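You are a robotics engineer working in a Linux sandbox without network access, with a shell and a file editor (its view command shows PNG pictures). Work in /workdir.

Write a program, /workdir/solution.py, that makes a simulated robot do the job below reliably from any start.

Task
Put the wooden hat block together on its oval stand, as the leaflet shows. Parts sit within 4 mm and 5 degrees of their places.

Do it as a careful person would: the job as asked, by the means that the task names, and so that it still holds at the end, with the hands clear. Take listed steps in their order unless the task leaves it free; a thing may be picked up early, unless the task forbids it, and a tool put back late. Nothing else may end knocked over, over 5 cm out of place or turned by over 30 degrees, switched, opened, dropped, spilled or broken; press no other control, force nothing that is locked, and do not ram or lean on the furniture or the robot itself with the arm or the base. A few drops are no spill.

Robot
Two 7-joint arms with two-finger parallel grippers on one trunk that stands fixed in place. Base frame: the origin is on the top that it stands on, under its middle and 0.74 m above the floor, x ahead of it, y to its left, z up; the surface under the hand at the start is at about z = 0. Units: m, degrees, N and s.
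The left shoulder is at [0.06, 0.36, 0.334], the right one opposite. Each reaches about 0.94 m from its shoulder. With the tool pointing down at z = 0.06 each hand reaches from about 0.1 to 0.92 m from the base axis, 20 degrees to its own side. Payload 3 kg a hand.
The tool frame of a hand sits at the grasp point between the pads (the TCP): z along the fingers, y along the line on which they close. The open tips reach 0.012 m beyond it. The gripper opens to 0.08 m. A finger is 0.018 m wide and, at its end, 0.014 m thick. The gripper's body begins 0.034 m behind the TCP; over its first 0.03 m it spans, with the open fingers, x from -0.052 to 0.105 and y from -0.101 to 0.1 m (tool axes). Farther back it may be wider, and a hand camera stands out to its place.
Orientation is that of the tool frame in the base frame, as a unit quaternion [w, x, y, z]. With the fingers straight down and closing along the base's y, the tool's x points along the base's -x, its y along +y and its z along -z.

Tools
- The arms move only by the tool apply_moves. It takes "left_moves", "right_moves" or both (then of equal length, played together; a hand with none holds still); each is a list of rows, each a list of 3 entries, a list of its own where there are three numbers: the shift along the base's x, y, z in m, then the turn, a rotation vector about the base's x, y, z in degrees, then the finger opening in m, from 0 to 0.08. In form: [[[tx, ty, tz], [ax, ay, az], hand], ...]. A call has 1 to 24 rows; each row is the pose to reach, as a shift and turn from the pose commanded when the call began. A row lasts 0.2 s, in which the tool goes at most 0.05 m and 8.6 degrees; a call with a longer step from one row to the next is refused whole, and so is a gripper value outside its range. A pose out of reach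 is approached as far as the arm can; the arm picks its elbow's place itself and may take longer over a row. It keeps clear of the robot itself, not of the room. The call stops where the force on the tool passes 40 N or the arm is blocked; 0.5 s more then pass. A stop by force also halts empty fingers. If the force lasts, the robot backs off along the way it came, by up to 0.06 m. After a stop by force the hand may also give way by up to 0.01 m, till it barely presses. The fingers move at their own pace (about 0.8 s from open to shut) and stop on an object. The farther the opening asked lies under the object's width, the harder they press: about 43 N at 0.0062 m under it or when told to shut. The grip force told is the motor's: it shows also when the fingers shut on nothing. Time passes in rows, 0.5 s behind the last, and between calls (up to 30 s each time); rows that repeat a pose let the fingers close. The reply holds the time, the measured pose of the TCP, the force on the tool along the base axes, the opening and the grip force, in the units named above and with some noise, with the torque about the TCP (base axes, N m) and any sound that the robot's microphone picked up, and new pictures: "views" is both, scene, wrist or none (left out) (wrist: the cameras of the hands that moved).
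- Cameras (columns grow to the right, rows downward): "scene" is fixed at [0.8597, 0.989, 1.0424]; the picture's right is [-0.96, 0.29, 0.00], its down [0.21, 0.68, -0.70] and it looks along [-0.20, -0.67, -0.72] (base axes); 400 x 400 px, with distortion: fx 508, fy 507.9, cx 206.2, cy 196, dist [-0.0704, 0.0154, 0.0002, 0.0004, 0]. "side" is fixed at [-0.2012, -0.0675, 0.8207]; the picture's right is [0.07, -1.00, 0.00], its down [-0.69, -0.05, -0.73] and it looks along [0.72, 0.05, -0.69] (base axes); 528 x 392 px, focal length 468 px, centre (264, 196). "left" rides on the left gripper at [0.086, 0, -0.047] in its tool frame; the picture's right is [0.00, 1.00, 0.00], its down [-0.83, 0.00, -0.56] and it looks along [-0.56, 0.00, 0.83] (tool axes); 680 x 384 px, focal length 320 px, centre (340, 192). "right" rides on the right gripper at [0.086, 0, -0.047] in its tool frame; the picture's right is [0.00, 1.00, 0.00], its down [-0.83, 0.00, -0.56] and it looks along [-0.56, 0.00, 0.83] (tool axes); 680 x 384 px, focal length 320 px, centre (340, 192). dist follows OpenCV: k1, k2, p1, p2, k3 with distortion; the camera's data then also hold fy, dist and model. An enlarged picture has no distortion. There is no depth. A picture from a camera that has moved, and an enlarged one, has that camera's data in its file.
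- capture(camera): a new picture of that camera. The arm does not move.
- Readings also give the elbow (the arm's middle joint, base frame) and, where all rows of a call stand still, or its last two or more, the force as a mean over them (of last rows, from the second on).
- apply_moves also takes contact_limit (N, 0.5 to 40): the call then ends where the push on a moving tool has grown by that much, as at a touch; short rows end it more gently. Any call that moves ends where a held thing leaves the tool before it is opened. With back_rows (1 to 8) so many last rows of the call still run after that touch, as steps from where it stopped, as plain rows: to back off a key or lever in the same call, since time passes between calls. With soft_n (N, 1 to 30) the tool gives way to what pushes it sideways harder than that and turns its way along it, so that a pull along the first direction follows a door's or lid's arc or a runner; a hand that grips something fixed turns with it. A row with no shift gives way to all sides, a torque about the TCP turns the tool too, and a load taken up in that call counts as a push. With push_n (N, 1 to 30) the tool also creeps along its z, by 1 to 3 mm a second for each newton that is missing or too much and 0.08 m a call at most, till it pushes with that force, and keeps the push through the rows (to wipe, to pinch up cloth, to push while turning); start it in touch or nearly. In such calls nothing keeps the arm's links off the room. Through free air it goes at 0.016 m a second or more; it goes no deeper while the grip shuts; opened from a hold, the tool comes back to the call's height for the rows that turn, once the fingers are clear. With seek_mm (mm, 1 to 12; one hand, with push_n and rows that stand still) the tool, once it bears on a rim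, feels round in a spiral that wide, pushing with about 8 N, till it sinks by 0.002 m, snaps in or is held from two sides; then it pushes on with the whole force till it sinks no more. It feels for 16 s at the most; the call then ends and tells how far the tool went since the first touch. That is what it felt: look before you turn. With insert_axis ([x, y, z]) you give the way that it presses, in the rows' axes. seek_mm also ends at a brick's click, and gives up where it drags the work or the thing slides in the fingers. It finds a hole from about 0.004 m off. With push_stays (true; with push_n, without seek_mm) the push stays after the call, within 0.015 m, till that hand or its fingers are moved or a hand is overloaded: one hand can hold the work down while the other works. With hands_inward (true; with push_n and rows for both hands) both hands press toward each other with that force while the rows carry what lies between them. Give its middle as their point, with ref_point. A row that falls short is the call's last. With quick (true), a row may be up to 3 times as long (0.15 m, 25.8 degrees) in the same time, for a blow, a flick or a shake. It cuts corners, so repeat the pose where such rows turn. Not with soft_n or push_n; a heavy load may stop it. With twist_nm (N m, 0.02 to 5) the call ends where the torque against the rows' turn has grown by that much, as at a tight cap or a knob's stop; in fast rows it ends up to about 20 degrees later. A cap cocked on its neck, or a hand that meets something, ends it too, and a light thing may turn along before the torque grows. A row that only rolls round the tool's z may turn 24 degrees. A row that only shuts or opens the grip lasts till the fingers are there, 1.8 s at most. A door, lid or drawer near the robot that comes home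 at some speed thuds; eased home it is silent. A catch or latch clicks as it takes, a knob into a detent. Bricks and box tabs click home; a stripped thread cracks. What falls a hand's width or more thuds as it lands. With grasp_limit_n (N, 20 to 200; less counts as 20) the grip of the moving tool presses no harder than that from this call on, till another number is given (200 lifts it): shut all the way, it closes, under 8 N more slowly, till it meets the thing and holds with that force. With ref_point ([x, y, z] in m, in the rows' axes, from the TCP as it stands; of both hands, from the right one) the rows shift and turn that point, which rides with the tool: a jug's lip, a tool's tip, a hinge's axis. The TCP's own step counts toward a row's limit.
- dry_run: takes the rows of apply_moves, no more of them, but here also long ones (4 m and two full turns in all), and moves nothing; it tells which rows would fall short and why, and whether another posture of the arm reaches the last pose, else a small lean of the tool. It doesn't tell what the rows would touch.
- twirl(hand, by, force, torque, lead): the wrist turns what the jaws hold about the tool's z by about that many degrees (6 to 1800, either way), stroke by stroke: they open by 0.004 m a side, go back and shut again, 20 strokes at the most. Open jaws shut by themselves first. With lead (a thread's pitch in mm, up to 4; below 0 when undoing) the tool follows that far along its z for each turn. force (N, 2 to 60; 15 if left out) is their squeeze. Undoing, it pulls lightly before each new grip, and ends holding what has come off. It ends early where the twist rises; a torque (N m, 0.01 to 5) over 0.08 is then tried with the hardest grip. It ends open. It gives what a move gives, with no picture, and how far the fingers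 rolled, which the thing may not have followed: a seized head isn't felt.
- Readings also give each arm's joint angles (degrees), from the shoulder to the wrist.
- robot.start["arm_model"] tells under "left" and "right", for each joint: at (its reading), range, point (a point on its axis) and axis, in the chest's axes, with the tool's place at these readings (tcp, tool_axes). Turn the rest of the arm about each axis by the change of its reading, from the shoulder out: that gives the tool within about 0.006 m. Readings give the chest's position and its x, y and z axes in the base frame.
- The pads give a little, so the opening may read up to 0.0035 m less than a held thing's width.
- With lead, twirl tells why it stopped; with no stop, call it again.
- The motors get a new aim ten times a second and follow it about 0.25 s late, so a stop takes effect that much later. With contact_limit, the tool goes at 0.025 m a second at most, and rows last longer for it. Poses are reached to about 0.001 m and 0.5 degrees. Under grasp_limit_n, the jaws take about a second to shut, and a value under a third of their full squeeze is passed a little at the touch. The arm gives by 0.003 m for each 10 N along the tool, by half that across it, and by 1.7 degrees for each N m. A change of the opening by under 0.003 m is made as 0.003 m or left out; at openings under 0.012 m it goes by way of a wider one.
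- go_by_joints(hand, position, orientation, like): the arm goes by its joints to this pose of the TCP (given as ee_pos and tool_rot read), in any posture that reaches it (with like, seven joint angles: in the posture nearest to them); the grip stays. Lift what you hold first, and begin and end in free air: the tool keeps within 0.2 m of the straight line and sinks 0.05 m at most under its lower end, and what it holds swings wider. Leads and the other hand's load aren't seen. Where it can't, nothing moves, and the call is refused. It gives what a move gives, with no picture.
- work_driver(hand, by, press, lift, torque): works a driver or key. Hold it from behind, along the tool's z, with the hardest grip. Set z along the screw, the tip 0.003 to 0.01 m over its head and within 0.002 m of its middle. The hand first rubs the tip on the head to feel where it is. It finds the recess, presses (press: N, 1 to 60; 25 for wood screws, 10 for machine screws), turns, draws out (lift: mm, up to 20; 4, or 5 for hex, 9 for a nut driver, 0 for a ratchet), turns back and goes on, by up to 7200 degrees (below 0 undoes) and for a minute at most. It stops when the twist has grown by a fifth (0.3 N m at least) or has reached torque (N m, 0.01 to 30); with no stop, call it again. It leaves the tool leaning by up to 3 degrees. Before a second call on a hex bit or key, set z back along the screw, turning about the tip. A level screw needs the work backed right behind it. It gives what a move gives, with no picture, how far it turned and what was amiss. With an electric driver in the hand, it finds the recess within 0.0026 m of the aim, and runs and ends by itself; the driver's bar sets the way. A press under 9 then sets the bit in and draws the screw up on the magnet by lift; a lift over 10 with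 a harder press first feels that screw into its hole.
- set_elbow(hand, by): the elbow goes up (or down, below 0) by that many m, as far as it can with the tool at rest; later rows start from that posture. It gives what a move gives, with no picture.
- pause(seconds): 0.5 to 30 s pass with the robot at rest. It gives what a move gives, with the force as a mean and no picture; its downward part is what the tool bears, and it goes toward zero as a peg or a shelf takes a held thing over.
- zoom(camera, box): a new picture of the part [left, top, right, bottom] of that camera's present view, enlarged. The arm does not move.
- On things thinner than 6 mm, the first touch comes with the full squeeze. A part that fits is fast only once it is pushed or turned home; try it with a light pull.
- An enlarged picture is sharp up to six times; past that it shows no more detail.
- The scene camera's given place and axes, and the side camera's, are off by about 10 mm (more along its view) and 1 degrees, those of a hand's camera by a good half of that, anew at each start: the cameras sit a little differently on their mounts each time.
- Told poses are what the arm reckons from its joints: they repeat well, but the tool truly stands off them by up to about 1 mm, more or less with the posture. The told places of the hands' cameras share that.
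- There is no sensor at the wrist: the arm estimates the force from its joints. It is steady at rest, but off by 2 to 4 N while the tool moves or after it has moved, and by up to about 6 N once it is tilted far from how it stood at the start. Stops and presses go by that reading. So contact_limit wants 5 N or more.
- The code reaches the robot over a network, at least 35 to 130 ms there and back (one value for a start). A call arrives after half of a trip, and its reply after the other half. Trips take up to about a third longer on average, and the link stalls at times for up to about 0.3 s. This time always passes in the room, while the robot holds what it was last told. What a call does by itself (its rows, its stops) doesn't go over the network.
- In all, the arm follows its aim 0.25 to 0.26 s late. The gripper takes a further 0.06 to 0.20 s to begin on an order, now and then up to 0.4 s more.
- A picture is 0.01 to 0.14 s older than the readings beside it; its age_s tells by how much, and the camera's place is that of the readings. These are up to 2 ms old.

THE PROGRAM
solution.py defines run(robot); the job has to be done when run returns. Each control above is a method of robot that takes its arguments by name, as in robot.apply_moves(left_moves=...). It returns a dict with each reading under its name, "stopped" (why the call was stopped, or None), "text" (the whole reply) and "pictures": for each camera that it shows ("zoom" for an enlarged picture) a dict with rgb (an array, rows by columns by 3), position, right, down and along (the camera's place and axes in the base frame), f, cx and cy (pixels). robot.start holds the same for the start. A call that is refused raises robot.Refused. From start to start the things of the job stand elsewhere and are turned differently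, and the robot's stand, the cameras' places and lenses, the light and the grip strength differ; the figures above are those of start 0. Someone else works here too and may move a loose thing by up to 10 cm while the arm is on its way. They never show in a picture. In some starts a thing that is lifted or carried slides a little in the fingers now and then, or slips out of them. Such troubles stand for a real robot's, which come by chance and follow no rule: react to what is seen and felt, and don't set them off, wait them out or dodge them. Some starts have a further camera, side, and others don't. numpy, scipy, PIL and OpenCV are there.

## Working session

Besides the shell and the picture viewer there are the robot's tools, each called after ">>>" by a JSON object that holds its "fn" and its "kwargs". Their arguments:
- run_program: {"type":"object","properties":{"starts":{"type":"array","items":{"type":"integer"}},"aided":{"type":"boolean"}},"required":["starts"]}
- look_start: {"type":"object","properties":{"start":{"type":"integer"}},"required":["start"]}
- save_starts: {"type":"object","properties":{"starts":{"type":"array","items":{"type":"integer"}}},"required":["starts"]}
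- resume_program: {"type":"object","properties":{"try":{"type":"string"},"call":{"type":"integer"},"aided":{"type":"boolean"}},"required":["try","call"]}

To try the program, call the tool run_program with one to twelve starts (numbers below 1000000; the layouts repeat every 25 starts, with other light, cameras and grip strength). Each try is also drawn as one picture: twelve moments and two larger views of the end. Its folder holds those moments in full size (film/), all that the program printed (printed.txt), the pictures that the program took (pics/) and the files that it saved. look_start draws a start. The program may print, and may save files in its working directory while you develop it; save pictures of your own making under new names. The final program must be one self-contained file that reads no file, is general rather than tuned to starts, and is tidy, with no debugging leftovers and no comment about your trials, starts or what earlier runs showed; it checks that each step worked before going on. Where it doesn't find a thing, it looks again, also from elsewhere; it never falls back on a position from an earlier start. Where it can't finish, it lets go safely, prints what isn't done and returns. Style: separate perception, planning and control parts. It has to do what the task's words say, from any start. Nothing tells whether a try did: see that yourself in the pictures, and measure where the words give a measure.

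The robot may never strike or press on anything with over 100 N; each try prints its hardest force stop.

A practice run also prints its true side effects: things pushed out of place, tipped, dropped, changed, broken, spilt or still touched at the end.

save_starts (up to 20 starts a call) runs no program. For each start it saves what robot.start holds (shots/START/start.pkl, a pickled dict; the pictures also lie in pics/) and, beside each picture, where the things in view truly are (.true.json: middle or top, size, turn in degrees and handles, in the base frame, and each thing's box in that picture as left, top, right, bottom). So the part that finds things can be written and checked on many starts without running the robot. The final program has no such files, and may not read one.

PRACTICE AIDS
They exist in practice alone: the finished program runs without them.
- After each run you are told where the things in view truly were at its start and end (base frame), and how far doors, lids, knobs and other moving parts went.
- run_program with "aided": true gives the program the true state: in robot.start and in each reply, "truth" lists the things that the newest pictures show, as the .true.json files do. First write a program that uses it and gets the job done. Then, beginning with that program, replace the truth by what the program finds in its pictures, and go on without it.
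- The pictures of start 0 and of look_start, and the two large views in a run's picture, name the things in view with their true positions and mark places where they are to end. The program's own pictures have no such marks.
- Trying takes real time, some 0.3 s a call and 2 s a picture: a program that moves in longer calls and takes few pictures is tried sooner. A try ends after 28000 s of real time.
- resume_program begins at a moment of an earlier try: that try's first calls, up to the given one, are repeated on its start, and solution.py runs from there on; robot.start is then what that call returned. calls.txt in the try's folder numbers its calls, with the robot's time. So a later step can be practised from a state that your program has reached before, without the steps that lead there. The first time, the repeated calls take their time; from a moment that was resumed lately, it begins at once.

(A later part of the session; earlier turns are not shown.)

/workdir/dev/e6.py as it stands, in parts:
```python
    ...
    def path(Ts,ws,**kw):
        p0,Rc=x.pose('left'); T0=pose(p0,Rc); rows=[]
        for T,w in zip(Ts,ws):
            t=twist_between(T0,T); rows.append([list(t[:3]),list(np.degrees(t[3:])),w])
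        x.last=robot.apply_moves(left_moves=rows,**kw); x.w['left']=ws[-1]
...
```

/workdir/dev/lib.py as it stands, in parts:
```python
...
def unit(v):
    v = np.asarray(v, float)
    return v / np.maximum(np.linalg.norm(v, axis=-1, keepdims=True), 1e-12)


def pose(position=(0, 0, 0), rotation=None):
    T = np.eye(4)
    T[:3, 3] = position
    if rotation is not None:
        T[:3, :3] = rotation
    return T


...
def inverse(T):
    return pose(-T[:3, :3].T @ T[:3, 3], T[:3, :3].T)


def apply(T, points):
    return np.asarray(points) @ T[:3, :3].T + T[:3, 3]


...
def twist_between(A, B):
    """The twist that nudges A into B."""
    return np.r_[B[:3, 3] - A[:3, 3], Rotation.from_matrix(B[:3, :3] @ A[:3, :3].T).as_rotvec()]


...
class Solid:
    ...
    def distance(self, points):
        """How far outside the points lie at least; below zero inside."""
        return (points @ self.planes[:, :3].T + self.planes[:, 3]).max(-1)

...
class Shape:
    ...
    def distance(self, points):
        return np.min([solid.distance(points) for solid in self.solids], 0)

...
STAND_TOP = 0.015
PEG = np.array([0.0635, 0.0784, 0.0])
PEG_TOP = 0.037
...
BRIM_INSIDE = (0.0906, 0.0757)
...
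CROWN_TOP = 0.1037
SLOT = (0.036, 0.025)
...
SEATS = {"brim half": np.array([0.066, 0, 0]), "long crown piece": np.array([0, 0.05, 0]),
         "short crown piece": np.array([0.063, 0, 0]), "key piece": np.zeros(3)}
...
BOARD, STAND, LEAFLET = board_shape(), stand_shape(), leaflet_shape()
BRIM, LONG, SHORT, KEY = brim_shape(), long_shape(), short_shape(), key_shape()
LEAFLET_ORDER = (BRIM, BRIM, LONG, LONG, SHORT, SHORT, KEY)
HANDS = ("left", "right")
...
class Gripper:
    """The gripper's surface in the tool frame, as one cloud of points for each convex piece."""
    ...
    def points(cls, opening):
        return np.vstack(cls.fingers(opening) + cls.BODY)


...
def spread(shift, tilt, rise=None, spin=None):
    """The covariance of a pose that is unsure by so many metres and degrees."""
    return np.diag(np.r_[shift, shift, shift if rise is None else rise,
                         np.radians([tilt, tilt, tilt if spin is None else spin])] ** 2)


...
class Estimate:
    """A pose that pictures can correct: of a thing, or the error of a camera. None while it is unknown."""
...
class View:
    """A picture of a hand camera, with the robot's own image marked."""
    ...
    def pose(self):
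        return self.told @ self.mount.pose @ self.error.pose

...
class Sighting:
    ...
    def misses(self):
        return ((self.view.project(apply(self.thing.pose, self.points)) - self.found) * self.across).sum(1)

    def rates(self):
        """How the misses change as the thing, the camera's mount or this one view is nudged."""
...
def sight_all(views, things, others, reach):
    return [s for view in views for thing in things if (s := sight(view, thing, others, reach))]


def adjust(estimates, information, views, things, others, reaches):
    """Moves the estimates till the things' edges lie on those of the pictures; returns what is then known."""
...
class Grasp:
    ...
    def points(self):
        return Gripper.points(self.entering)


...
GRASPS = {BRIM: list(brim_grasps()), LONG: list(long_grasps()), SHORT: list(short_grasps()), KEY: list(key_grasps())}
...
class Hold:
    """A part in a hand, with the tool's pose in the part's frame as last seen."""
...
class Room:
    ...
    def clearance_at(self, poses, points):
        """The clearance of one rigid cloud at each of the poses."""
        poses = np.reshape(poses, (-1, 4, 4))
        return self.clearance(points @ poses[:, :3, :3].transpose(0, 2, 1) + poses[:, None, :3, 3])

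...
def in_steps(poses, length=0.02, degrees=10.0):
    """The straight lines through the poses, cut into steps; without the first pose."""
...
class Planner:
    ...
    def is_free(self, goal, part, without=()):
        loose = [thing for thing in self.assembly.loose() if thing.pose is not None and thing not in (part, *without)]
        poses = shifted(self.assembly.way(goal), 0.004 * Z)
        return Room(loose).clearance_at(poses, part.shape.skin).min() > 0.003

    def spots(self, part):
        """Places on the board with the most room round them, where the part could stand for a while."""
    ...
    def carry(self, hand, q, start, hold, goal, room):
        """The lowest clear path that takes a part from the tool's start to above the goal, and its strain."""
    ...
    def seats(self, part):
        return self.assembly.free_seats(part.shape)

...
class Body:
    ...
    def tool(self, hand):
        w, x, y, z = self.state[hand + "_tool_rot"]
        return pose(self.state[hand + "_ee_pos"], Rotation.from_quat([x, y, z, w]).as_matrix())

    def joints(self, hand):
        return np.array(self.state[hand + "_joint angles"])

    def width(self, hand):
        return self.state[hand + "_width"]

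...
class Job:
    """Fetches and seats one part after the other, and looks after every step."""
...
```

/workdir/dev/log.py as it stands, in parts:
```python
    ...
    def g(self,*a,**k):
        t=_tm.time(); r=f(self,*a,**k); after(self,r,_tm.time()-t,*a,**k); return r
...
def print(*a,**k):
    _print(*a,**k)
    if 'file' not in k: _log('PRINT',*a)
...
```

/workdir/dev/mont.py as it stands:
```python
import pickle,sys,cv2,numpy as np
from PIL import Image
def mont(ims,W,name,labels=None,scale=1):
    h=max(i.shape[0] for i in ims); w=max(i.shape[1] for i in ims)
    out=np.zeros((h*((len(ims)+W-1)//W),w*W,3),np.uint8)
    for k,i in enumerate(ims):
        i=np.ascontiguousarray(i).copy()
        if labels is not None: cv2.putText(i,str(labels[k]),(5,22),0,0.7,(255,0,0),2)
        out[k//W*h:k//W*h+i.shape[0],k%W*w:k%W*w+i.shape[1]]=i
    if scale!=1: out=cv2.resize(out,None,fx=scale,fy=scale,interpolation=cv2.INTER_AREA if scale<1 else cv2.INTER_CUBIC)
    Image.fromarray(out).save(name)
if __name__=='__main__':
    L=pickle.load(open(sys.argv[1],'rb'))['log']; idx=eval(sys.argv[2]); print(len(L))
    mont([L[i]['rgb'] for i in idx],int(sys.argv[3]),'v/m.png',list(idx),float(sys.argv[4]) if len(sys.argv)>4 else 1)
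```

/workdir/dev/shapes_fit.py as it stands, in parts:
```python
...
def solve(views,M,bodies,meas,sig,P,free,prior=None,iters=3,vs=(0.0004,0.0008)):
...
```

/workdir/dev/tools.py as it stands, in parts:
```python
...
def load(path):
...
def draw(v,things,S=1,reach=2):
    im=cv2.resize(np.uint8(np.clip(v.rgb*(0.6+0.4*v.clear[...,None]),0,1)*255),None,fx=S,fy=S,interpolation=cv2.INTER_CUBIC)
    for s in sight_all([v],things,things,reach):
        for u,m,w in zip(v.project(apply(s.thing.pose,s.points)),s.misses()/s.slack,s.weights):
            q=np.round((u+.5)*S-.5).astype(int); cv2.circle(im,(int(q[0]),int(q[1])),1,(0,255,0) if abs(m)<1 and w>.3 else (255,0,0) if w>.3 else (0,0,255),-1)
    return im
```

View /workdir/runs/014_start2/film.png

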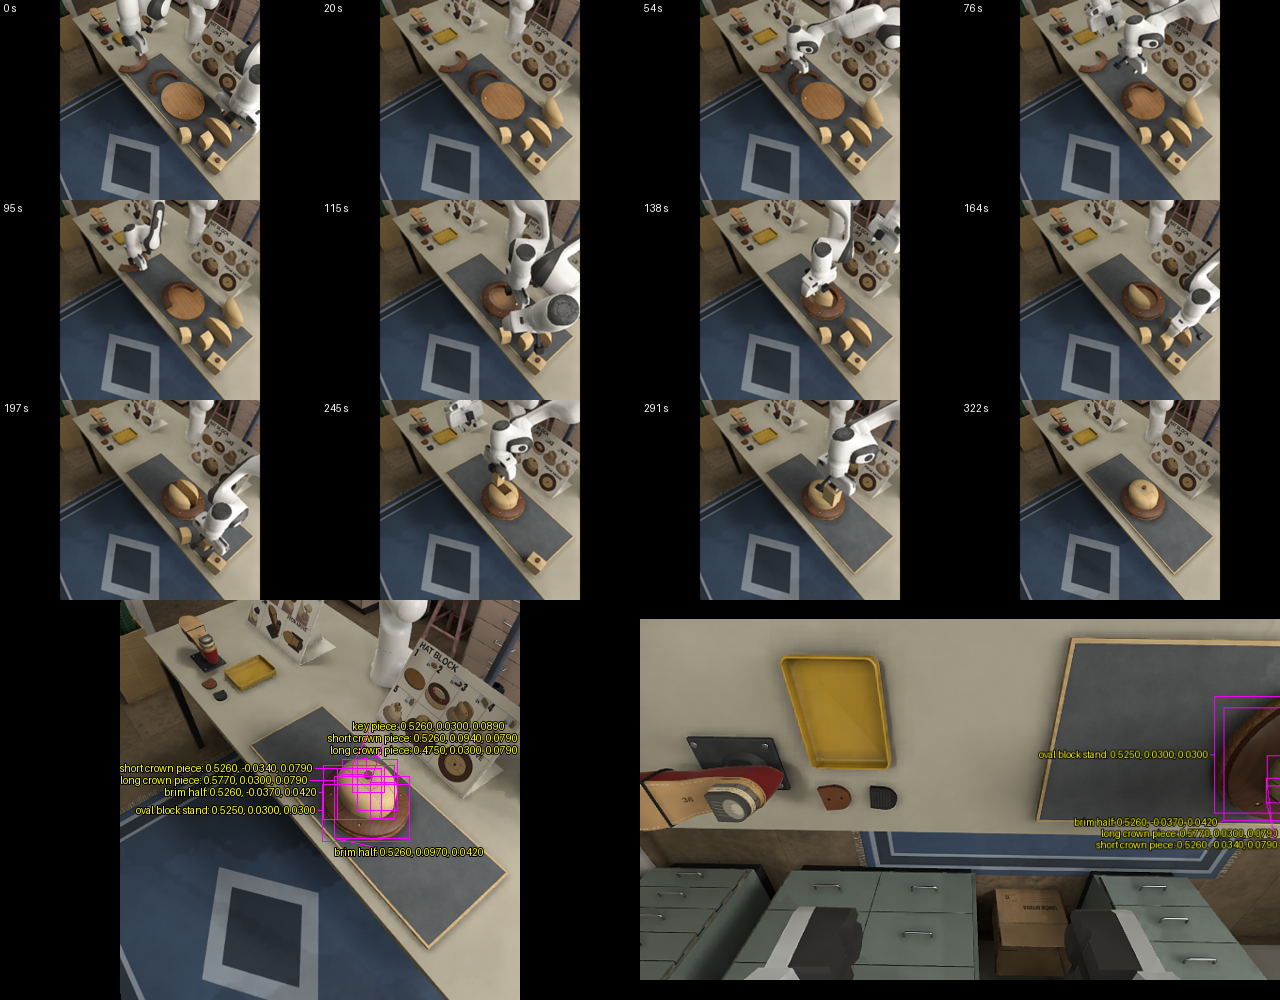

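```bash
cd /workdir; tail -1 runs/014_start2/log.txt
```

```text
wall 374s calls 206
```

>>> {"fn": "run_program", "kwargs": {"starts": [0,3,4,5,6,7,9,10]}}

```text
start 0: the program ran to its end; ended at 387 s after 268 calls; force stops 0; side effects: hat key is still touched; picture: runs/015_start0/film.png
truly, at the start (base frame, m): oval block stand middle [0.523, -0.05, 0.03], turned 93.0 degrees; brim half middle [0.534, -0.258, 0.026], turned -87.0 degrees; brim half middle [0.579, -0.423, 0.026], turned -84.0 degrees; long crown piece middle [0.376, 0.165, 0.063], turned 18.0 degrees; long crown piece middle [0.517, 0.262, 0.063], turned 98.0 degrees; short crown piece middle [0.658, 0.154, 0.063], turned 157.0 degrees; short crown piece middle [0.599, 0.229, 0.063], turned 90.0 degrees; key piece middle [0.654, 0.437, 0.025], turned -38.0 degrees; hat board middle [0.523, -0.05, 0.006], turned 93.0 degrees
truly, at the end (base frame, m): oval block stand middle [0.523, -0.05, 0.03], turned 93.0 degrees; brim half middle [0.527, -0.117, 0.042], turned -87.0 degrees; brim half middle [0.52, 0.017, 0.042], turned 93.0 degrees; long crown piece middle [0.575, -0.046, 0.079], turned -87.0 degrees; long crown piece middle [0.473, -0.052, 0.079], turned 93.0 degrees; short crown piece middle [0.528, -0.112, 0.079], turned -86.0 degrees; short crown piece middle [0.52, 0.014, 0.079], turned 93.0 degrees; key piece middle [0.61, 0.315, 0.105], turned -150.0 degrees; hat board middle [0.523, -0.05, 0.006], turned 93.0 degrees
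Setback: the brim half is no longer where it was
Setback: the key piece won't go in
Traceback (most recent call last):
  File "solution.py", line 1714, in run
    try: _run(robot)
         ~~~~^^^^^^^
  File "solution.py", line 1649, in run
    job.work()
    ~~~~~~~~^^
  File "solution.py", line 1430, in work
    self.deliver()
    ~~~~~~~~~~~~^^
  File "solution.py", line 1676, in g
    t=_tm.time(); r=f(self,*a,**k); after(self,r,_tm.time()-t,*a,**k); return r
                    ~^^^^^^^^^^^^^
  File "solution.py", line 1586, in deliver
    seats = self.planner.seats(part) if self.goal.on_stand else []
                                        ^^^^^^^^^^^^^^^^^^
AttributeError: 'NoneType' object has no attribute 'on_stand'

start 3: the program ran to its end; ended at 338 s after 197 calls; force stops 0; side effects: none; picture: runs/015_start3/film.png
truly, at the start (base frame, m): oval block stand middle [0.516, -0.01, 0.03], turned 88.0 degrees; brim half middle [0.508, -0.218, 0.026], turned -92.0 degrees; brim half middle [0.454, -0.389, 0.026], turned -100.0 degrees; long crown piece middle [0.328, 0.109, 0.056], turned 81.0 degrees; long crown piece middle [0.457, 0.283, 0.063], turned 178.0 degrees; short crown piece middle [0.63, 0.176, 0.063], turned -28.0 degrees; short crown piece middle [0.653, 0.278, 0.063], turned 113.0 degrees; key piece middle [0.669, 0.414, 0.07], turned 118.0 degrees; hat board middle [0.516, -0.01, 0.006], turned 88.0 degrees; leaflet middle [0.163, -0.005, 0.133], turned 91.0 degrees
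truly, at the end (base frame, m): oval block stand middle [0.516, -0.01, 0.03], turned 88.0 degrees; brim half middle [0.514, -0.077, 0.042], turned -93.0 degrees; brim half middle [0.52, 0.057, 0.042], turned 88.0 degrees; long crown piece middle [0.466, -0.007, 0.079], turned 87.0 degrees; long crown piece middle [0.568, -0.012, 0.079], turned -93.0 degrees; short crown piece middle [0.515, -0.073, 0.079], turned -93.0 degrees; short crown piece middle [0.52, 0.054, 0.079], turned 88.0 degrees; key piece middle [0.517, -0.01, 0.089], turned 87.0 degrees
The hat block is put together.

start 4: the program ran to its end; ended at 348 s after 208 calls; force stops 0; side effects: none; picture: runs/015_start4/film.png
truly, at the start (base frame, m): oval block stand middle [0.531, -0.034, 0.03], turned 89.0 degrees; brim half middle [0.527, -0.243, 0.026], turned -91.0 degrees; brim half middle [0.554, -0.398, 0.026], turned 87.0 degrees; long crown piece middle [0.386, 0.215, 0.063], turned 71.0 degrees; long crown piece middle [0.521, 0.241, 0.063], turned 87.0 degrees; short crown piece middle [0.651, 0.169, 0.063], turned 93.0 degrees; short crown piece middle [0.686, 0.262, 0.063], turned -75.0 degrees; key piece middle [0.622, 0.362, 0.073], turned 14.0 degrees; hat board middle [0.531, -0.034, 0.006], turned 89.0 degrees
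truly, at the end (base frame, m): oval block stand middle [0.531, -0.034, 0.03], turned 89.0 degrees; brim half middle [0.53, -0.101, 0.042], turned -91.0 degrees; brim half middle [0.533, 0.032, 0.042], turned 89.0 degrees; long crown piece middle [0.481, -0.034, 0.079], turned 89.0 degrees; long crown piece middle [0.582, -0.035, 0.079], turned -91.0 degrees; short crown piece middle [0.532, 0.029, 0.079], turned 88.0 degrees; short crown piece middle [0.686, 0.262, 0.063], turned -75.0 degrees; key piece middle [0.622, 0.362, 0.073], turned 14.0 degrees
Setback: the brim half is no longer where it was
Not done: can't find the brim half

start 5: the program ran to its end; ended at 378 s after 225 calls; force stops 0; side effects: none; picture: runs/015_start5/film.png
truly, at the start (base frame, m): oval block stand middle [0.53, -0.022, 0.03], turned 87.0 degrees; brim half middle [0.52, -0.231, 0.026], turned -93.0 degrees; brim half middle [0.536, -0.408, 0.026], turned -94.0 degrees; long crown piece middle [0.391, 0.217, 0.063], turned -42.0 degrees; long crown piece middle [0.527, 0.253, 0.063], turned 85.0 degrees; short crown piece middle [0.623, 0.164, 0.063], turned 91.0 degrees; short crown piece middle [0.632, 0.248, 0.063], turned 84.0 degrees; key piece middle [0.682, 0.341, 0.073], turned -28.0 degrees; hat board middle [0.53, -0.022, 0.006], turned 87.0 degrees
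truly, at the end (base frame, m): oval block stand middle [0.53, -0.022, 0.03], turned 87.0 degrees; brim half middle [0.527, -0.09, 0.042], turned -93.0 degrees; brim half middle [0.533, 0.044, 0.042], turned 87.0 degrees; long crown piece middle [0.581, -0.025, 0.079], turned -92.0 degrees; long crown piece middle [0.48, -0.02, 0.079], turned 87.0 degrees; short crown piece middle [0.528, -0.087, 0.079], turned -92.0 degrees; short crown piece middle [0.534, 0.042, 0.079], turned 87.0 degrees; key piece middle [0.531, -0.023, 0.089], turned -92.0 degrees
Setback: the brim half slipped out of the fingers
The hat block is put together.

start 6: the program ran to its end; ended at 323 s after 189 calls; force stops 0; side effects: none; picture: runs/015_start6/film.png
truly, at the start (base frame, m): oval block stand middle [0.48, 0.038, 0.03], turned 91.0 degrees; brim half middle [0.483, -0.171, 0.026], turned -89.0 degrees; brim half middle [0.484, -0.297, 0.026], turned -89.0 degrees; long crown piece middle [0.312, 0.258, 0.062], turned -150.0 degrees; long crown piece middle [0.462, 0.313, 0.063], turned 89.0 degrees; short crown piece middle [0.629, 0.222, 0.063], turned -169.0 degrees; short crown piece middle [0.567, 0.314, 0.063], turned 88.0 degrees; key piece middle [0.561, 0.399, 0.073], turned -179.0 degrees; hat board middle [0.48, 0.038, 0.006], turned 91.0 degrees
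truly, at the end (base frame, m): oval block stand middle [0.481, 0.038, 0.03], turned 91.0 degrees; brim half middle [0.482, -0.029, 0.042], turned -90.0 degrees; brim half middle [0.48, 0.105, 0.042], turned 91.0 degrees; long crown piece middle [0.532, 0.039, 0.079], turned -89.0 degrees; long crown piece middle [0.43, 0.037, 0.079], turned 91.0 degrees; short crown piece middle [0.48, 0.102, 0.079], turned 91.0 degrees; short crown piece middle [0.483, -0.026, 0.079], turned -89.0 degrees; key piece middle [0.481, 0.038, 0.089], turned 91.0 degrees
The hat block is put together.

start 7: the program ran to its end; ended at 340 s after 197 calls; force stops 0; side effects: none; picture: runs/015_start7/film.png
truly, at the start (base frame, m): oval block stand middle [0.531, 0.085, 0.03], turned 90.0 degrees; brim half middle [0.529, -0.124, 0.026], turned -90.0 degrees; brim half middle [0.595, -0.327, 0.026], turned 91.0 degrees; long crown piece middle [0.388, 0.349, 0.063], turned 60.0 degrees; long crown piece middle [0.518, 0.36, 0.063], turned 88.0 degrees; short crown piece middle [0.618, 0.274, 0.063], turned 94.0 degrees; short crown piece middle [0.623, 0.359, 0.063], turned 87.0 degrees; key piece middle [0.678, 0.474, 0.073], turned -136.0 degrees; hat board middle [0.531, 0.085, 0.006], turned 90.0 degrees; leaflet middle [0.215, -0.018, 0.133], turned 86.0 degrees
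truly, at the end (base frame, m): oval block stand middle [0.531, 0.085, 0.03], turned 89.0 degrees; brim half middle [0.53, 0.018, 0.042], turned -91.0 degrees; brim half middle [0.532, 0.152, 0.042], turned 89.0 degrees; long crown piece middle [0.48, 0.086, 0.079], turned 89.0 degrees; long crown piece middle [0.582, 0.084, 0.079], turned -91.0 degrees; short crown piece middle [0.53, 0.021, 0.079], turned -92.0 degrees; short crown piece middle [0.533, 0.149, 0.079], turned 89.0 degrees; key piece middle [0.532, 0.086, 0.089], turned -91.0 degrees; yellow scrap tray middle [0.48, -0.655, 0.013], turned 90.0 degrees
The hat block is put together.

start 9: the program ran to its end; ended at 316 s after 183 calls; force stops 0; side effects: none; picture: runs/015_start9/film.png
truly, at the start (base frame, m): oval block stand middle [0.515, 0.08, 0.03], turned 87.0 degrees; brim half middle [0.506, -0.128, 0.026], turned -93.0 degrees; brim half middle [0.454, -0.339, 0.025], turned 134.0 degrees; long crown piece middle [0.401, 0.352, 0.063], turned -123.0 degrees; long crown piece middle [0.512, 0.355, 0.063], turned 85.0 degrees; short crown piece middle [0.662, 0.273, 0.063], turned 66.0 degrees; short crown piece middle [0.617, 0.351, 0.063], turned 84.0 degrees; key piece middle [0.574, 0.573, 0.025], turned 166.0 degrees; hat board middle [0.515, 0.08, 0.006], turned 87.0 degrees; leaflet middle [0.183, 0.045, 0.133], turned 83.0 degrees
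truly, at the end (base frame, m): oval block stand middle [0.515, 0.08, 0.03], turned 87.0 degrees; brim half middle [0.512, 0.013, 0.042], turned -93.0 degrees; brim half middle [0.519, 0.147, 0.042], turned 88.0 degrees; long crown piece middle [0.566, 0.077, 0.079], turned -93.0 degrees; long crown piece middle [0.466, 0.081, 0.079], turned 87.0 degrees; short crown piece middle [0.52, 0.144, 0.079], turned 87.0 degrees; short crown piece middle [0.617, 0.351, 0.063], turned 84.0 degrees; key piece middle [0.574, 0.573, 0.025], turned 166.0 degrees; yellow scrap tray middle [0.48, -0.655, 0.013], turned 90.0 degrees
Setback: the brim half is no longer where it was
Not done: can't find the brim half

start 10: the program ran to its end; ended at 64 s after 28 calls; force stops 0; side effects: hat brim0 is still touched; picture: runs/015_start10/film.png
truly, at the start (base frame, m): oval block stand middle [0.513, -0.028, 0.03], turned 86.0 degrees; brim half middle [0.5, -0.236, 0.026], turned -94.0 degrees; brim half middle [0.414, -0.419, 0.026], turned 98.0 degrees; long crown piece middle [0.433, 0.29, 0.063], turned -85.0 degrees; long crown piece middle [0.516, 0.247, 0.063], turned 84.0 degrees; short crown piece middle [0.61, 0.156, 0.063], turned 90.0 degrees; short crown piece middle [0.621, 0.24, 0.063], turned 83.0 degrees; key piece middle [0.603, 0.357, 0.073], turned -76.0 degrees; hat board middle [0.513, -0.028, 0.006], turned 86.0 degrees
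truly, at the end (base frame, m): oval block stand middle [0.513, -0.028, 0.03], turned 86.0 degrees; brim half middle [0.5, -0.237, 0.038], turned -94.0 degrees; brim half middle [0.414, -0.419, 0.026], turned 98.0 degrees; long crown piece middle [0.433, 0.29, 0.063], turned -85.0 degrees; long crown piece middle [0.516, 0.247, 0.063], turned 84.0 degrees; short crown piece middle [0.61, 0.156, 0.063], turned 90.0 degrees; short crown piece middle [0.621, 0.24, 0.063], turned 83.0 degrees; key piece middle [0.603, 0.357, 0.073], turned -76.0 degrees; hat board middle [0.513, -0.028, 0.006], turned 86.0 degrees; leaflet middle [0.177, 0.014, 0.133], turned 95.0 degrees
Not done: there is no place for the brim half
```

```bash
cd /workdir/dev; cat >> tools.py <<'E'
def looks(path):
    """(call, views, things) for each track of a logged run"""
    D,shots=load(path if path.endswith('.pkl') else f'../runs/{path}/rec.pkl'); out=[]
    for call,n,poses,mounts,errs in D['notes']:
        sh=[x for x in shots if x['call']<=call][-n:]; M={h:Estimate(pose=m) for h,m in zip(HANDS,mounts)}
        def mk(sh=sh,M=M,errs=errs):
            vs=[View(x['pic'],M[x['cam']],x['clouds']) for x in sh]
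            for v,e in zip(vs,errs): v.error.pose=e
            return vs
        out.append((call,mk,[Estimate(s,T) for s,T in zip((BOARD,LEAFLET,STAND)+LEAFLET_ORDER,poses) if T is not None]))
    return out
E
cat > show.py <<'E'
from tools import *
import sys
L={c:(mk,th) for c,mk,th in looks(sys.argv[1])}
ims=[]
for c in map(int,sys.argv[2].split(',')):
    c=min(L,key=lambda k:abs(k-c)); mk,th=L[c]
    for v in mk():
        S=float(sys.argv[3]) if len(sys.argv)>3 else 1
        ims.append(draw(v,th,S))
mont(ims,2,'../v/m.png')
E
export OMP_NUM_THREADS=1 OPENBLAS_NUM_THREADS=1; grep -n -B3 -A1 'LOST' ../runs/015_start{4,9,0}/log.txt | grep -v swing | cut -c16-190; python show.py 014_start2 68,156 1.3
```

```text
rt4/log.txt-121-#133 t216 l 3r d[-0.0, -0.2, -60.6] a[-0.3, 0.2, 0.0] o68 cl12.0 -> [650.1, 169.3, 84.8] F[-0.1, -1.0, 2.4] w68.0  
rt4/log.txt-122-#134 t218 l 3r d[0.0, 0.0, 0.0] a[0, 0, 0] o0 clNone -> [650.1, 169.0, 84.9] F[-0.2, -1.5, 2.5] w53.1  
rt4/log.txt-123-#135 t219 l 2r d[0.0, 0.0, 12.0] a[0.0, 0.0, 0.0] o0 clNone -> [650.1, 169.2, 97.3] F[1.2, -1.7, -1.3] w53.1  
rt4/log.txt:124:  track 1v 0.1s bo 83 98% 0.1 0.0|st 75 64% 0.4 0.0|br LOST|sh 92 77% 0.7 0.2|*sh 96 99% 1.0 1.0|
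rt4/log.txt-125-PRINT Setback: the brim half is no longer where it was

rt9/log.txt-132-  track 1v 0.1s bo 151 100% 0.2 0.0|st 78 71% 0.2 0.0|br 90 56% 0.2 0.2|sh 113 89% 0.6 0.4|ke 69 88% 1.3 1.1|
rt9/log.txt-133-#144 t242 l 3r d[-0.5, -0.5, -63.8] a[-0.1, 0.1, -0.0] o68 cl12.0 -> [616.4, 350.7, 146.0] F[-0.5, -0.3, 0.8] w68.3  
rt9/log.txt:134:  track 1v 0.1s bo 202 100% 0.1 0.0|st 89 67% 0.2 0.0|br LOST|sh 166 85% 0.5 0.3|ke 52 71% 0.4 0.2|
rt9/log.txt-135-PRINT Setback: the brim half is no longer where it was

rt0/log.txt-16-  track 1v 0.1s bo 100 99% 0.3 0.0|st 153 93% 0.6 0.0|br 237 86% 0.6 0.3|br 275 89% 0.7 0.2|
rt0/log.txt-17-#23 t51 r 5r d[-0.6, 0.1, -124.9] a[-0.1, -0.3, 0.3] o56 cl12.0 -> [535.7, -304.7, 84.6] F[-0.8, -0.3, 1.3] w56.1  
rt0/log.txt:18:  track 1v 0.1s bo 55 86% 0.2 0.1|st 147 73% 0.1 0.0|br LOST|br 284 81% 0.8 0.3|
rt0/log.txt-19-PRINT Setback: the brim half is no longer where it was
```

View /workdir/v/m.png

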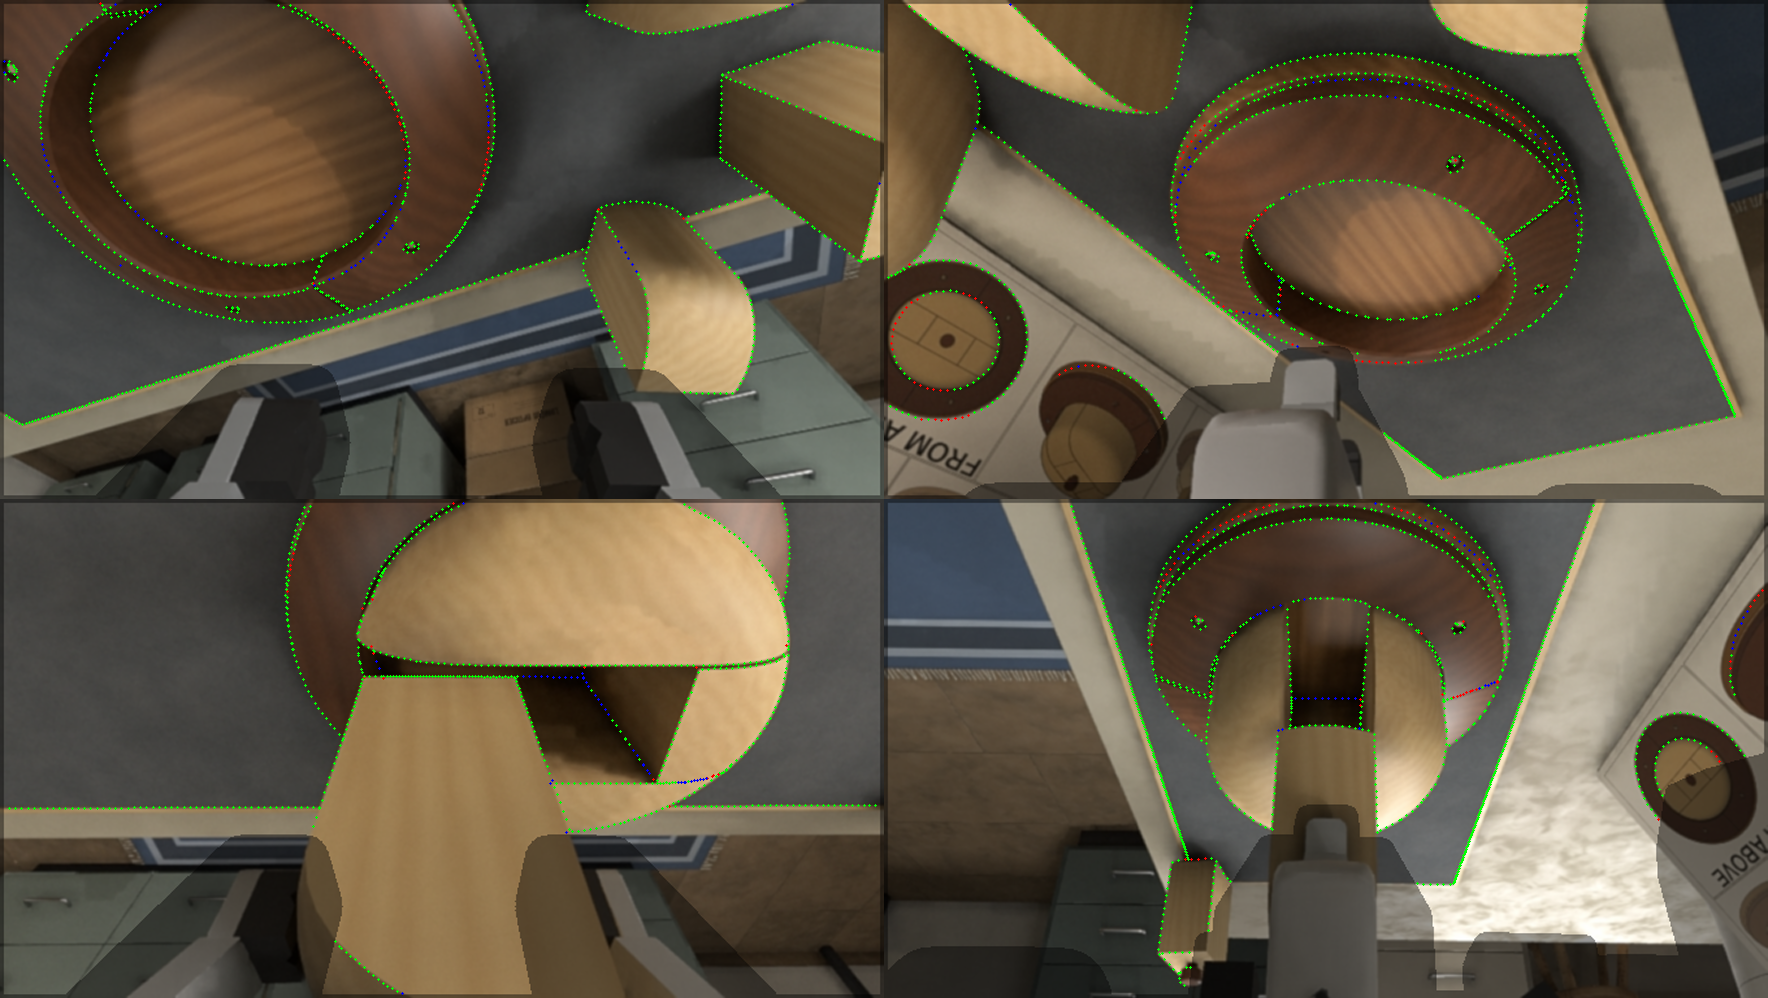

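```bash
cd /workdir; cat > dev/lg.sh <<'E'
#!/bin/bash
# lg.sh RUN FROM_PATTERN_OR_LINE N
sed -n "$2,\$p" /workdir/runs/$1/log.txt | grep -v swing | head -${3:-30} | sed 's/ -> /→/; s/, /,/g; s/clNone//; s/stopped in row \([0-9]*\) ([a-z]* hand): /r\1 /; s/bo [0-9]* [0-9]*% [0-9.]* [0-9.]*|//; s/le [0-9]* [0-9]*% [0-9.]* [0-9.]*|//' | cut -c1-${4:-150}
E
chmod +x dev/lg.sh; grep PLAN runs/015_start0/log.txt | cut -c1-110 | sed -n '1,2p;$p'; dev/lg.sh 015_start0 '/PLAN.* ke /' 22; echo; dev/lg.sh 015_start10 '/PLAN/' 12; echo; grep -B4 -A6 'slipped' runs/015_start5/log.txt | grep -v swing| cut -c1-190; grep PLAN runs/015_start5/log.txt | head -3 | cut -c1-110
```

```text
PLAN 6.0s right br at [0.534, -0.258, 0.01] grasp [0.046, 0.0, 0.014] lean 0 seat True [0.527, -0.116, 0.026] 
PLAN 2.3s right br at [0.574, -0.257, 0.01] grasp [0.044, 0.017, 0.014] lean 0 seat True [0.526, -0.116, 0.026
PLAN 1.1s left ke at [0.618, 0.388, 0.025] grasp [0.0, -0.012, 0.078] lean 45 seat False [0.609, 0.313, 0.008]
PLAN 1.1s left ke at [0.618,0.388,0.025] grasp [0.0,-0.012,0.078] lean 45 seat False [0.609,0.313,0.008] q [-21.0,54.0,4.0,54.0,21.0,110.0,35.0]
  track 1v 0.0s ke 114 93% 1.7 1.0|
#194 t326 l 5r d[-1.2,-1.4,-130.8] a[0.4,-0.8,-0.5] o80 cl12.0→[691.2,481.8,78.7] F[3.1,1.2,0.0] w80.0  
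  track 1v 0.1s ke 247 81% 0.9 0.6|
#196 t330 l 3r d[-26.9,-33.0,-41.9] a[0.4,-0.4,0.0] o80 cl12.0→[665.0,449.0,37.1] F[2.9,-1.4,-0.4] w80.0  
#197 t331 l 3r d[0.0,0.0,0.0] a[0,0,0] o0 →[664.6,449.0,37.0] F[1.4,-1.7,-1.2] w72.2  
#198 t332 l 3r d[0.0,0.0,12.0] a[0.0,0.0,0.0] o0 →[665.2,449.1,49.2] F[3.3,-0.3,-3.8] w72.2  
  track 1v 0.1s *ke 177 95% 1.0 1.2|
#200 t337 l 20r d[-43.8,-88.6,81.4] a[-5.3,-72.4,-60.1] o0 →[621.0,360.7,130.2] F[1.7,0.1,-2.3] w72.2  
#201 t339 l 7r d[-18.1,-36.5,11.7] a[-2.2,-29.8,-24.7] o0 →[602.8,324.2,142.5] F[1.8,-1.0,-1.2] w72.2  
  track 2v 0.2s st 83 90% 0.9 0.1|br 124 94% 0.2 0.1|lo 28 96% 0.1 0.0|lo 46 74% 0.4 0.3|sh 32 71% 0.5 0.1|*ke 322 83% 1.2 0.1|
#205 t345 l 3r d[0.1,1.0,-41.9] a[0.1,-0.3,-0.3] o0 cl12.0→[603.1,324.6,100.6] F[3.1,-1.3,-0.5] w72.2  
  track 2v 0.2s st 80 93% 0.1 0.1|br 121 95% 0.2 0.0|lo 43 83% 0.2 0.0|sh 27 83% 0.1 0.0|*ke 308 79% 0.6 0.4|
#208 t346 l 1r d[0.2,0.6,-0.4] a[-0.4,0.2,0.3] o0 cl12.0→[603.2,325.6,100.3] F[2.4,-0.7,-1.3] w72.2  
#209 t348 l 1r d[0.1,-0.4,-17.1] a[0.0,0.0,-0.2] o0 cl9.0→[603.3,325.5,88.9] F[2.7,-1.8,0.1] w72.2 STOP r1 the force on the tool changed by as much 
#210 t349 l 2r d[0.0,0.0,11.3] a[0.0,0.0,0.0] o0 →[603.1,324.7,100.2] F[2.8,-3.9,-2.9] w72.2  
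  track 2v 0.2s st 80 93% 0.1 0.1|br 117 95% 0.2 0.0|lo 16 88% 0.1 0.0|lo 43 80% 0.1 0.1|sh 28 82% 0.2 0.0|*ke 306 82% 0.5 0.3|
#213 t350 l 2r d[-0.2,0.1,0.1] a[-0.0,-0.3,0.1] o0 cl12.0→[603.2,324.7,100.2] F[2.8,-4.0,-2.8] w72.2  
  track 2v 0.2s st 80 95% 0.1 0.0|br 118 94% 0.2 0.0|lo 43 78% 0.1 0.0|sh 28 80% 0.1 0.0|*ke 308 83% 0.1 0.0|
#216 t351 l 1r d[-0.2,-0.1,0.1] a[-0.0,-0.3,0.1] o0 cl12.0→[602.4,325.4,100.2] F[3.2,-1.2,-1.9] w72.2  
#217 t353 l 1r d[0.6,-0.8,-16.9] a[0.2,0.2,-0.4] o0 cl9.0→[603.0,324.8,88.8] F[1.0,-0.5,-0.8] w72.2 STOP r1 the force on the tool changed by as much 
#218 t354 l 2r d[0.0,0.0,11.5] a[0.0,0.0,0.0] o0 →[602.7,324.5,99.9] F[2.8,-0.9,-1.2] w72.2  

PLAN 2.9s right br at [0.501,-0.237,0.011] grasp [0.046,0.0,0.014] lean 0 seat True [0.51,-0.095,0.026] q [10.0,-6.0,-0.0,146.0,0.0,40.0,-167.0]
  track 1v 0.1s st 148 93% 0.4 0.1|br 311 87% 0.4 0.3|br 220 80% 0.2 0.3|
#23 t58 r 5r d[-0.6,-0.1,-124.5] a[-0.4,0.2,-0.1] o56 cl12.0→[498.4,-282.0,85.5] F[-0.2,0.9,-0.5] w56.1  
  track 1v 0.1s st 136 84% 0.5 0.2|br 180 88% 0.6 0.2|br 305 80% 0.4 0.3|
#25 t61 r 4r d[0.3,-0.2,-59.4] a[-0.2,-0.3,0.0] o56 cl12.0→[498.4,-282.4,25.9] F[-0.2,0.7,-0.3] w56.1  
#26 t63 r 3r d[0.0,0.0,0.0] a[0,0,0] o0 →[498.3,-282.3,26.0] F[-0.5,0.5,-0.3] w42.6  
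#27 t64 r 2r d[0.0,0.0,12.0] a[0.0,0.0,0.0] o0 →[498.1,-282.4,37.8] F[-0.3,0.4,-3.4] w42.6  
  track 1v 0.2s st 36 86% 0.2 0.0|br 68 68% 0.4 0.1|*br 131 92% 6.4 7.9|
PRINT Not done: there is no place for the brim half
wall 85s calls 28

#50 t102 r 3r d[0.0, 0.0, 0.0] a[0, 0, 0] o0 clNone -> [549.1, -452.5, 28.6] F[-1.0, 1.0, 1.5] w42.7  
#51 t103 r 2r d[0.0, 0.0, 12.0] a[0.0, 0.0, 0.0] o0 clNone -> [549.4, -452.6, 40.6] F[-0.2, 1.1, -2.8] w42.7  
  track 1v 0.1s *br 202 91% 2.2 1.6|
#53 t105 r 20r d[-17.5, 307.4, 56.0] a[0.6, 1.1, 102.9] o0 clNone -> [548.3, -425.6, 98.4] F[-0.9, -0.1, -1.0] w0.0 STOP stopped in row 5 (right hand): the held thing left the tool; the comm
PRINT Setback: the brim half slipped out of the fingers
#54 t106 r 4r d[14.5, 4.5, 111.6] a[0.0, 0.0, 0.0] o0 clNone -> [562.4, -420.5, 210.4] F[0.4, 1.6, -0.1] w0.0  
WITHDRAWN
PLAN 4.2s right br at [0.521, -0.231, 0.012] grasp [0.046, 0.0, 0.014] lean 0 seat True [0.528, -0.089, 0.026]
PLAN 1.4s right br at [0.537, -0.408, 0.011] grasp [0.044, 0.017, 0.016] lean 15 seat True [0.533, 0.043, 0.02
PLAN 1.5s right br at [0.543, -0.417, 0.012] grasp [0.044, 0.017, 0.016] lean 15 seat True [0.533, 0.043, 0.02
```

```bash
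cd /workdir/dev; cat >> tools.py <<'E'
def job_at(run,call):
    """A Job in the state of a logged run after that call (scene of the last track before it)"""
    D=pickle.load(open(f'../runs/{run}/rec.pkl','rb'))
    class R: start=D['start']
    job=Job(R)
    for _,_,r in D['log'][:call]: job.body.state={**job.body.state,**r}
    c,n,poses,mounts,errs=[x for x in D['notes'] if x[0]<=call][-1]
    for t,T in zip(job.scene.things,poses): t.pose=T
    for m,T in zip(job.scene.mounts.values(),mounts): m.pose=T
    for h in HANDS:
        if 0.015<job.body.width(h) and job.body.state[h+'_finger_force']>15:
            T=job.body.tool(h); p=min([p for p in job.scene.parts if p.pose is not None],key=lambda p:p.shape.distance(apply(inverse(p.pose),T[:3,3][None]))[0])
            G=inverse(p.pose)@T; job.hold=Hold(h,p,G,min(GRASPS[p.shape],key=lambda g:np.linalg.norm(twist_between(g.pose,G)*[10,10,10,1,1,1])))
    return job
E
cat > tmp_a.py <<'E'
from tools import *
job=job_at('015_start10',28); h=job.hold; pl=job.planner
print(twist_between(h.planned.pose,h.grasp)*[1e3,1e3,1e3,57,57,57])
room=job.router.room(h.hand,(h.part,))
for goal in pl.seats(h.part):
    way=job.assembly.way(goal)@h.grasp
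    print(pl.is_free(goal,h.part),room.clearance_at(in_steps(way),Gripper.points(.05)),pl.carry(h.hand,job.body.joints(h.hand),job.body.tool(h.hand),h,goal,room)[0])
print(len(pl.spots(h.part)))
E
python tmp_a.py; python show.py 015_start10 25,28
```

```text
[-2.247 -1.357 -2.69   6.146 -4.195 -2.585]
True [ 0.     0.001 -0.003 -0.008] inf
True [ 0.022  0.021  0.008 -0.004] 0.0
2
```

View /workdir/v/m.png

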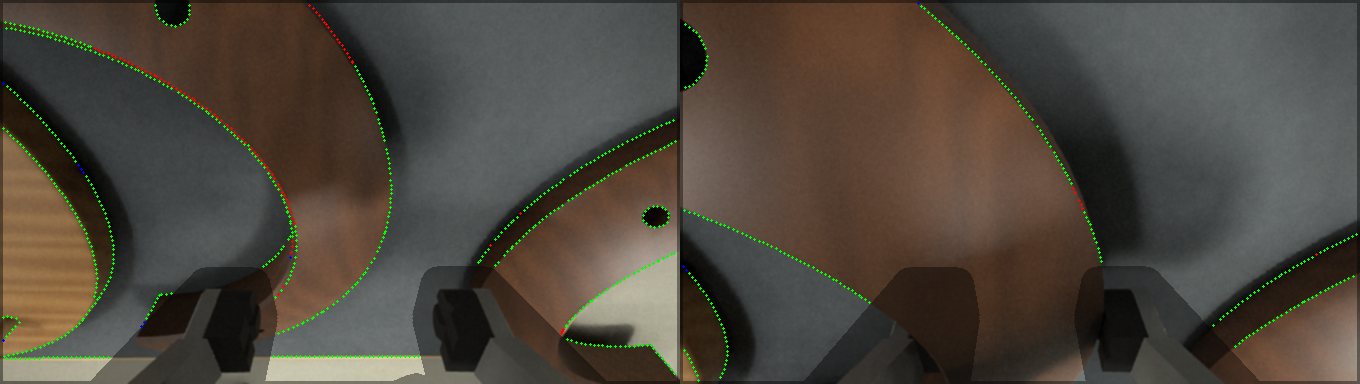

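```bash
cd /workdir/dev; export OMP_NUM_THREADS=1 OPENBLAS_NUM_THREADS=1; cat > fit3.py <<'E'
from tools import *
import sys
from collections import defaultdict
runs=sys.argv[1:]
acc=defaultdict(list)
def classes(sh,P):
    out=[]
    if sh is BRIM:
        Q=P+SEATS[sh.name]
        for q in Q:
            ri=np.hypot(q[0]/BRIM_INSIDE[0],q[1]/BRIM_INSIDE[1]); n=unit([q[0]/.11**2,q[1]/.096**2,0])
            h=q*[1,1,0]-PEG*[1,np.sign(q[1]),1]
            if np.linalg.norm(h)<.0056: out.append(('br hole',[unit(h),Z,X,Y*np.sign(q[1])]))
            elif q[0]<1e-5: out.append(('br end',[-X]))
            else: out.append((f"br {'in' if ri<1.1 else 'out'} z{q[2]*1e3:.0f}",[n,Z]) if min(abs(q[2]-z) for z in np.unique(BRIM.corners[:,2].round(5)))<2e-5 else (None,None))
    elif sh is STAND:
        for q in P:
            h=(np.abs(q)-PEG)*[1,1,0]
            if np.linalg.norm(h)<.006: out.append(('peg '+('top' if q[2]>PEG_TOP-1e-4 else 'side'),[unit(h)*np.sign(q)*[1,1,0],Z,X*np.sign(q[0]),Y*np.sign(q[1])]))
            else: out.append((f'st z{q[2]*1e3:.0f}',[unit([q[0]/.137**2,q[1]/.122**2,0]),Z]) if q[2]<1e-5 or q[2]>STAND_TOP-1e-5 else (None,None))
    elif sh is KEY:
        for q in P:
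            if q[2]>.105: out.append(('knob '+('top' if q[2]>.1235 else 'mid' if q[2]>.1112 else 'low'),[unit(q*[1,1,0]),Z]))
            elif q[2]>CROWN_TOP-1e-5: out.append(('ke top x',[X*np.sign(q[0]),Z]) if abs(q[0])>SLOT[0]-1e-5 else ('ke top y',[Y*np.sign(q[1]),Z]))
            elif q[2]>.0051: out.append(('ke vert',[X*np.sign(q[0]),Y*np.sign(q[1])]))
            else: out.append((None,None))
    elif sh in(LONG,SHORT):
        for q in P+SEATS[sh.name]:
            n=unit([q[0]/.09**2,q[1]/.075**2,0]); nm=sh.name[:2]
            flat=abs(abs(q[1])-SLOT[1])<1e-5; back=sh is SHORT and abs(q[0]-SLOT[0])<1e-5
            lev='foot' if q[2]<1e-5 else 'wall' if q[2]<.07 else 'top' if q[2]>CROWN_TOP-1e-5 else 'sh1' if q[2]<.092 else 'sh2'
            d=[]
            if flat: d.append(Y*np.sign(q[1]))
            if back: d.append(X)
            if not back and not(flat and lev in('foot','top')): d.append(unit(n*[1,0,0]) if flat else n)
            if lev!='wall': d.append(Z)
            out.append((f"{nm} {lev} {'F' if flat else ''}{'B' if back else ''}",d))
    else: out=[(None,None)]*len(P)
    return out
for r in runs:
    for call,mk,things in looks(r):
        views=mk()
        if len(views)!=2: continue
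        th=[t for t in things if t.shape not in(BOARD,LEAFLET)]
        adjust(th,np.linalg.inv(block_diag(*[spread(.002,1)]*len(th))),views,th,things,(2,1.2))
        for s in sight_all(views,th,things,2):
            m=s.misses(); J=s.rates()[s.thing][:,:3]@s.thing.pose[:3,:3]
            for (c,D),mi,j,w,sl in zip(classes(s.thing.shape,s.points),m,J,s.weights,s.slack):
                if c and w>.5: acc[c].append(np.r_[np.array(D)@j*1e-3,-mi]/sl)
for c in sorted(acc):
    A=np.array(acc[c]); 
    if len(A)<60: continue
    b=A[:,-1]; A=A[:,:-1]; x=np.zeros(A.shape[1])
    for i in range(15):
        w=1/(1+((A@x-b)/.6)**2)**2; x=np.linalg.solve(A.T@(A*w[:,None])+np.eye(len(x)),A.T@(w*b))
    print(c,len(b),x.round(2),f'{np.median(abs(A@x-b)):.2f}',end=' | ')
E
time python fit3.py 014_start2 015_start3 015_start6 015_start7
```

```text
br end 3410 [0.] 0.33 | br hole 2044 [-0.01 -0.14  0.01  0.04] 0.23 | br in z0 1709 [ 0.03 -0.13] 0.13 | br in z28 4164 [ 0.11 -0.19] 0.15 | br in z30 6535 [-0.1  -0.09] 0.17 | br out z0 5364 [0.12 0.68] 0.10 | br out z12 13131 [ 0.07 -0.07] 0.11 | ke top x 617 [0.05 0.05] 0.13 | ke top y 844 [0.   0.05] 0.09 | ke vert 1288 [-0.13  0.03] 0.11 | knob low 200 [-0.34 -0.5 ] 0.20 | knob mid 189 [-0.29 -0.04] 0.19 | knob top 137 [ 0.12 -0.44] 0.15 | lo foot  1285 [-0.04  0.01] 0.11 | lo foot F 2179 [-0.09  0.46] 0.16 | lo sh1  4080 [ 0.05 -0.14] 0.13 | lo sh1 F 1306 [-0.01  0.07 -0.21] 0.13 | lo sh2  1411 [ 0.2  -0.19] 0.16 | lo sh2 F 2935 [ 0.03 -0.05 -0.03] 0.10 | lo top F 2268 [-0.03  0.06] 0.09 | lo wall  1620 [0.01] 0.09 | lo wall F 1968 [-0.02  0.07] 0.12 | peg side 396 [-0.14  0.5   0.01  0.15] 0.18 | peg top 567 [-0.04 -0.41  0.13  0.06] 0.22 | sh foot  300 [0.03 0.21] 0.17 | sh foot B 399 [-0.05  0.4 ] 0.20 | sh foot F 714 [0.22 0.52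] 0.11 | sh sh1  926 [ 0.02 -0.07] 0.11 | sh sh1 F 767 [ 0.03  0.   -0.17] 0.14 | sh sh1 FB 450 [0.   0.04 0.  ] 0.09 | sh sh2  310 [-0.15  0.05] 0.13 | sh sh2 F 2114 [ 0.02 -0.1  -0.  ] 0.12 | sh sh2 FB 273 [-0.04  0.07 -0.  ] 0.20 | sh top B 1285 [ 0.01 -0.01] 0.08 | sh wall  420 [0.02] 0.13 | sh wall F 1414 [-0.01  0.02] 0.12 | sh wall FB 1718 [0.01 0.01] 0.12 | st z0 4576 [0.11 0.81] 0.17 | st z15 7394 [ 0.1  -0.27] 0.22 | 
real	0m16.687s
user	0m15.328s
sys	0m0.405s
```

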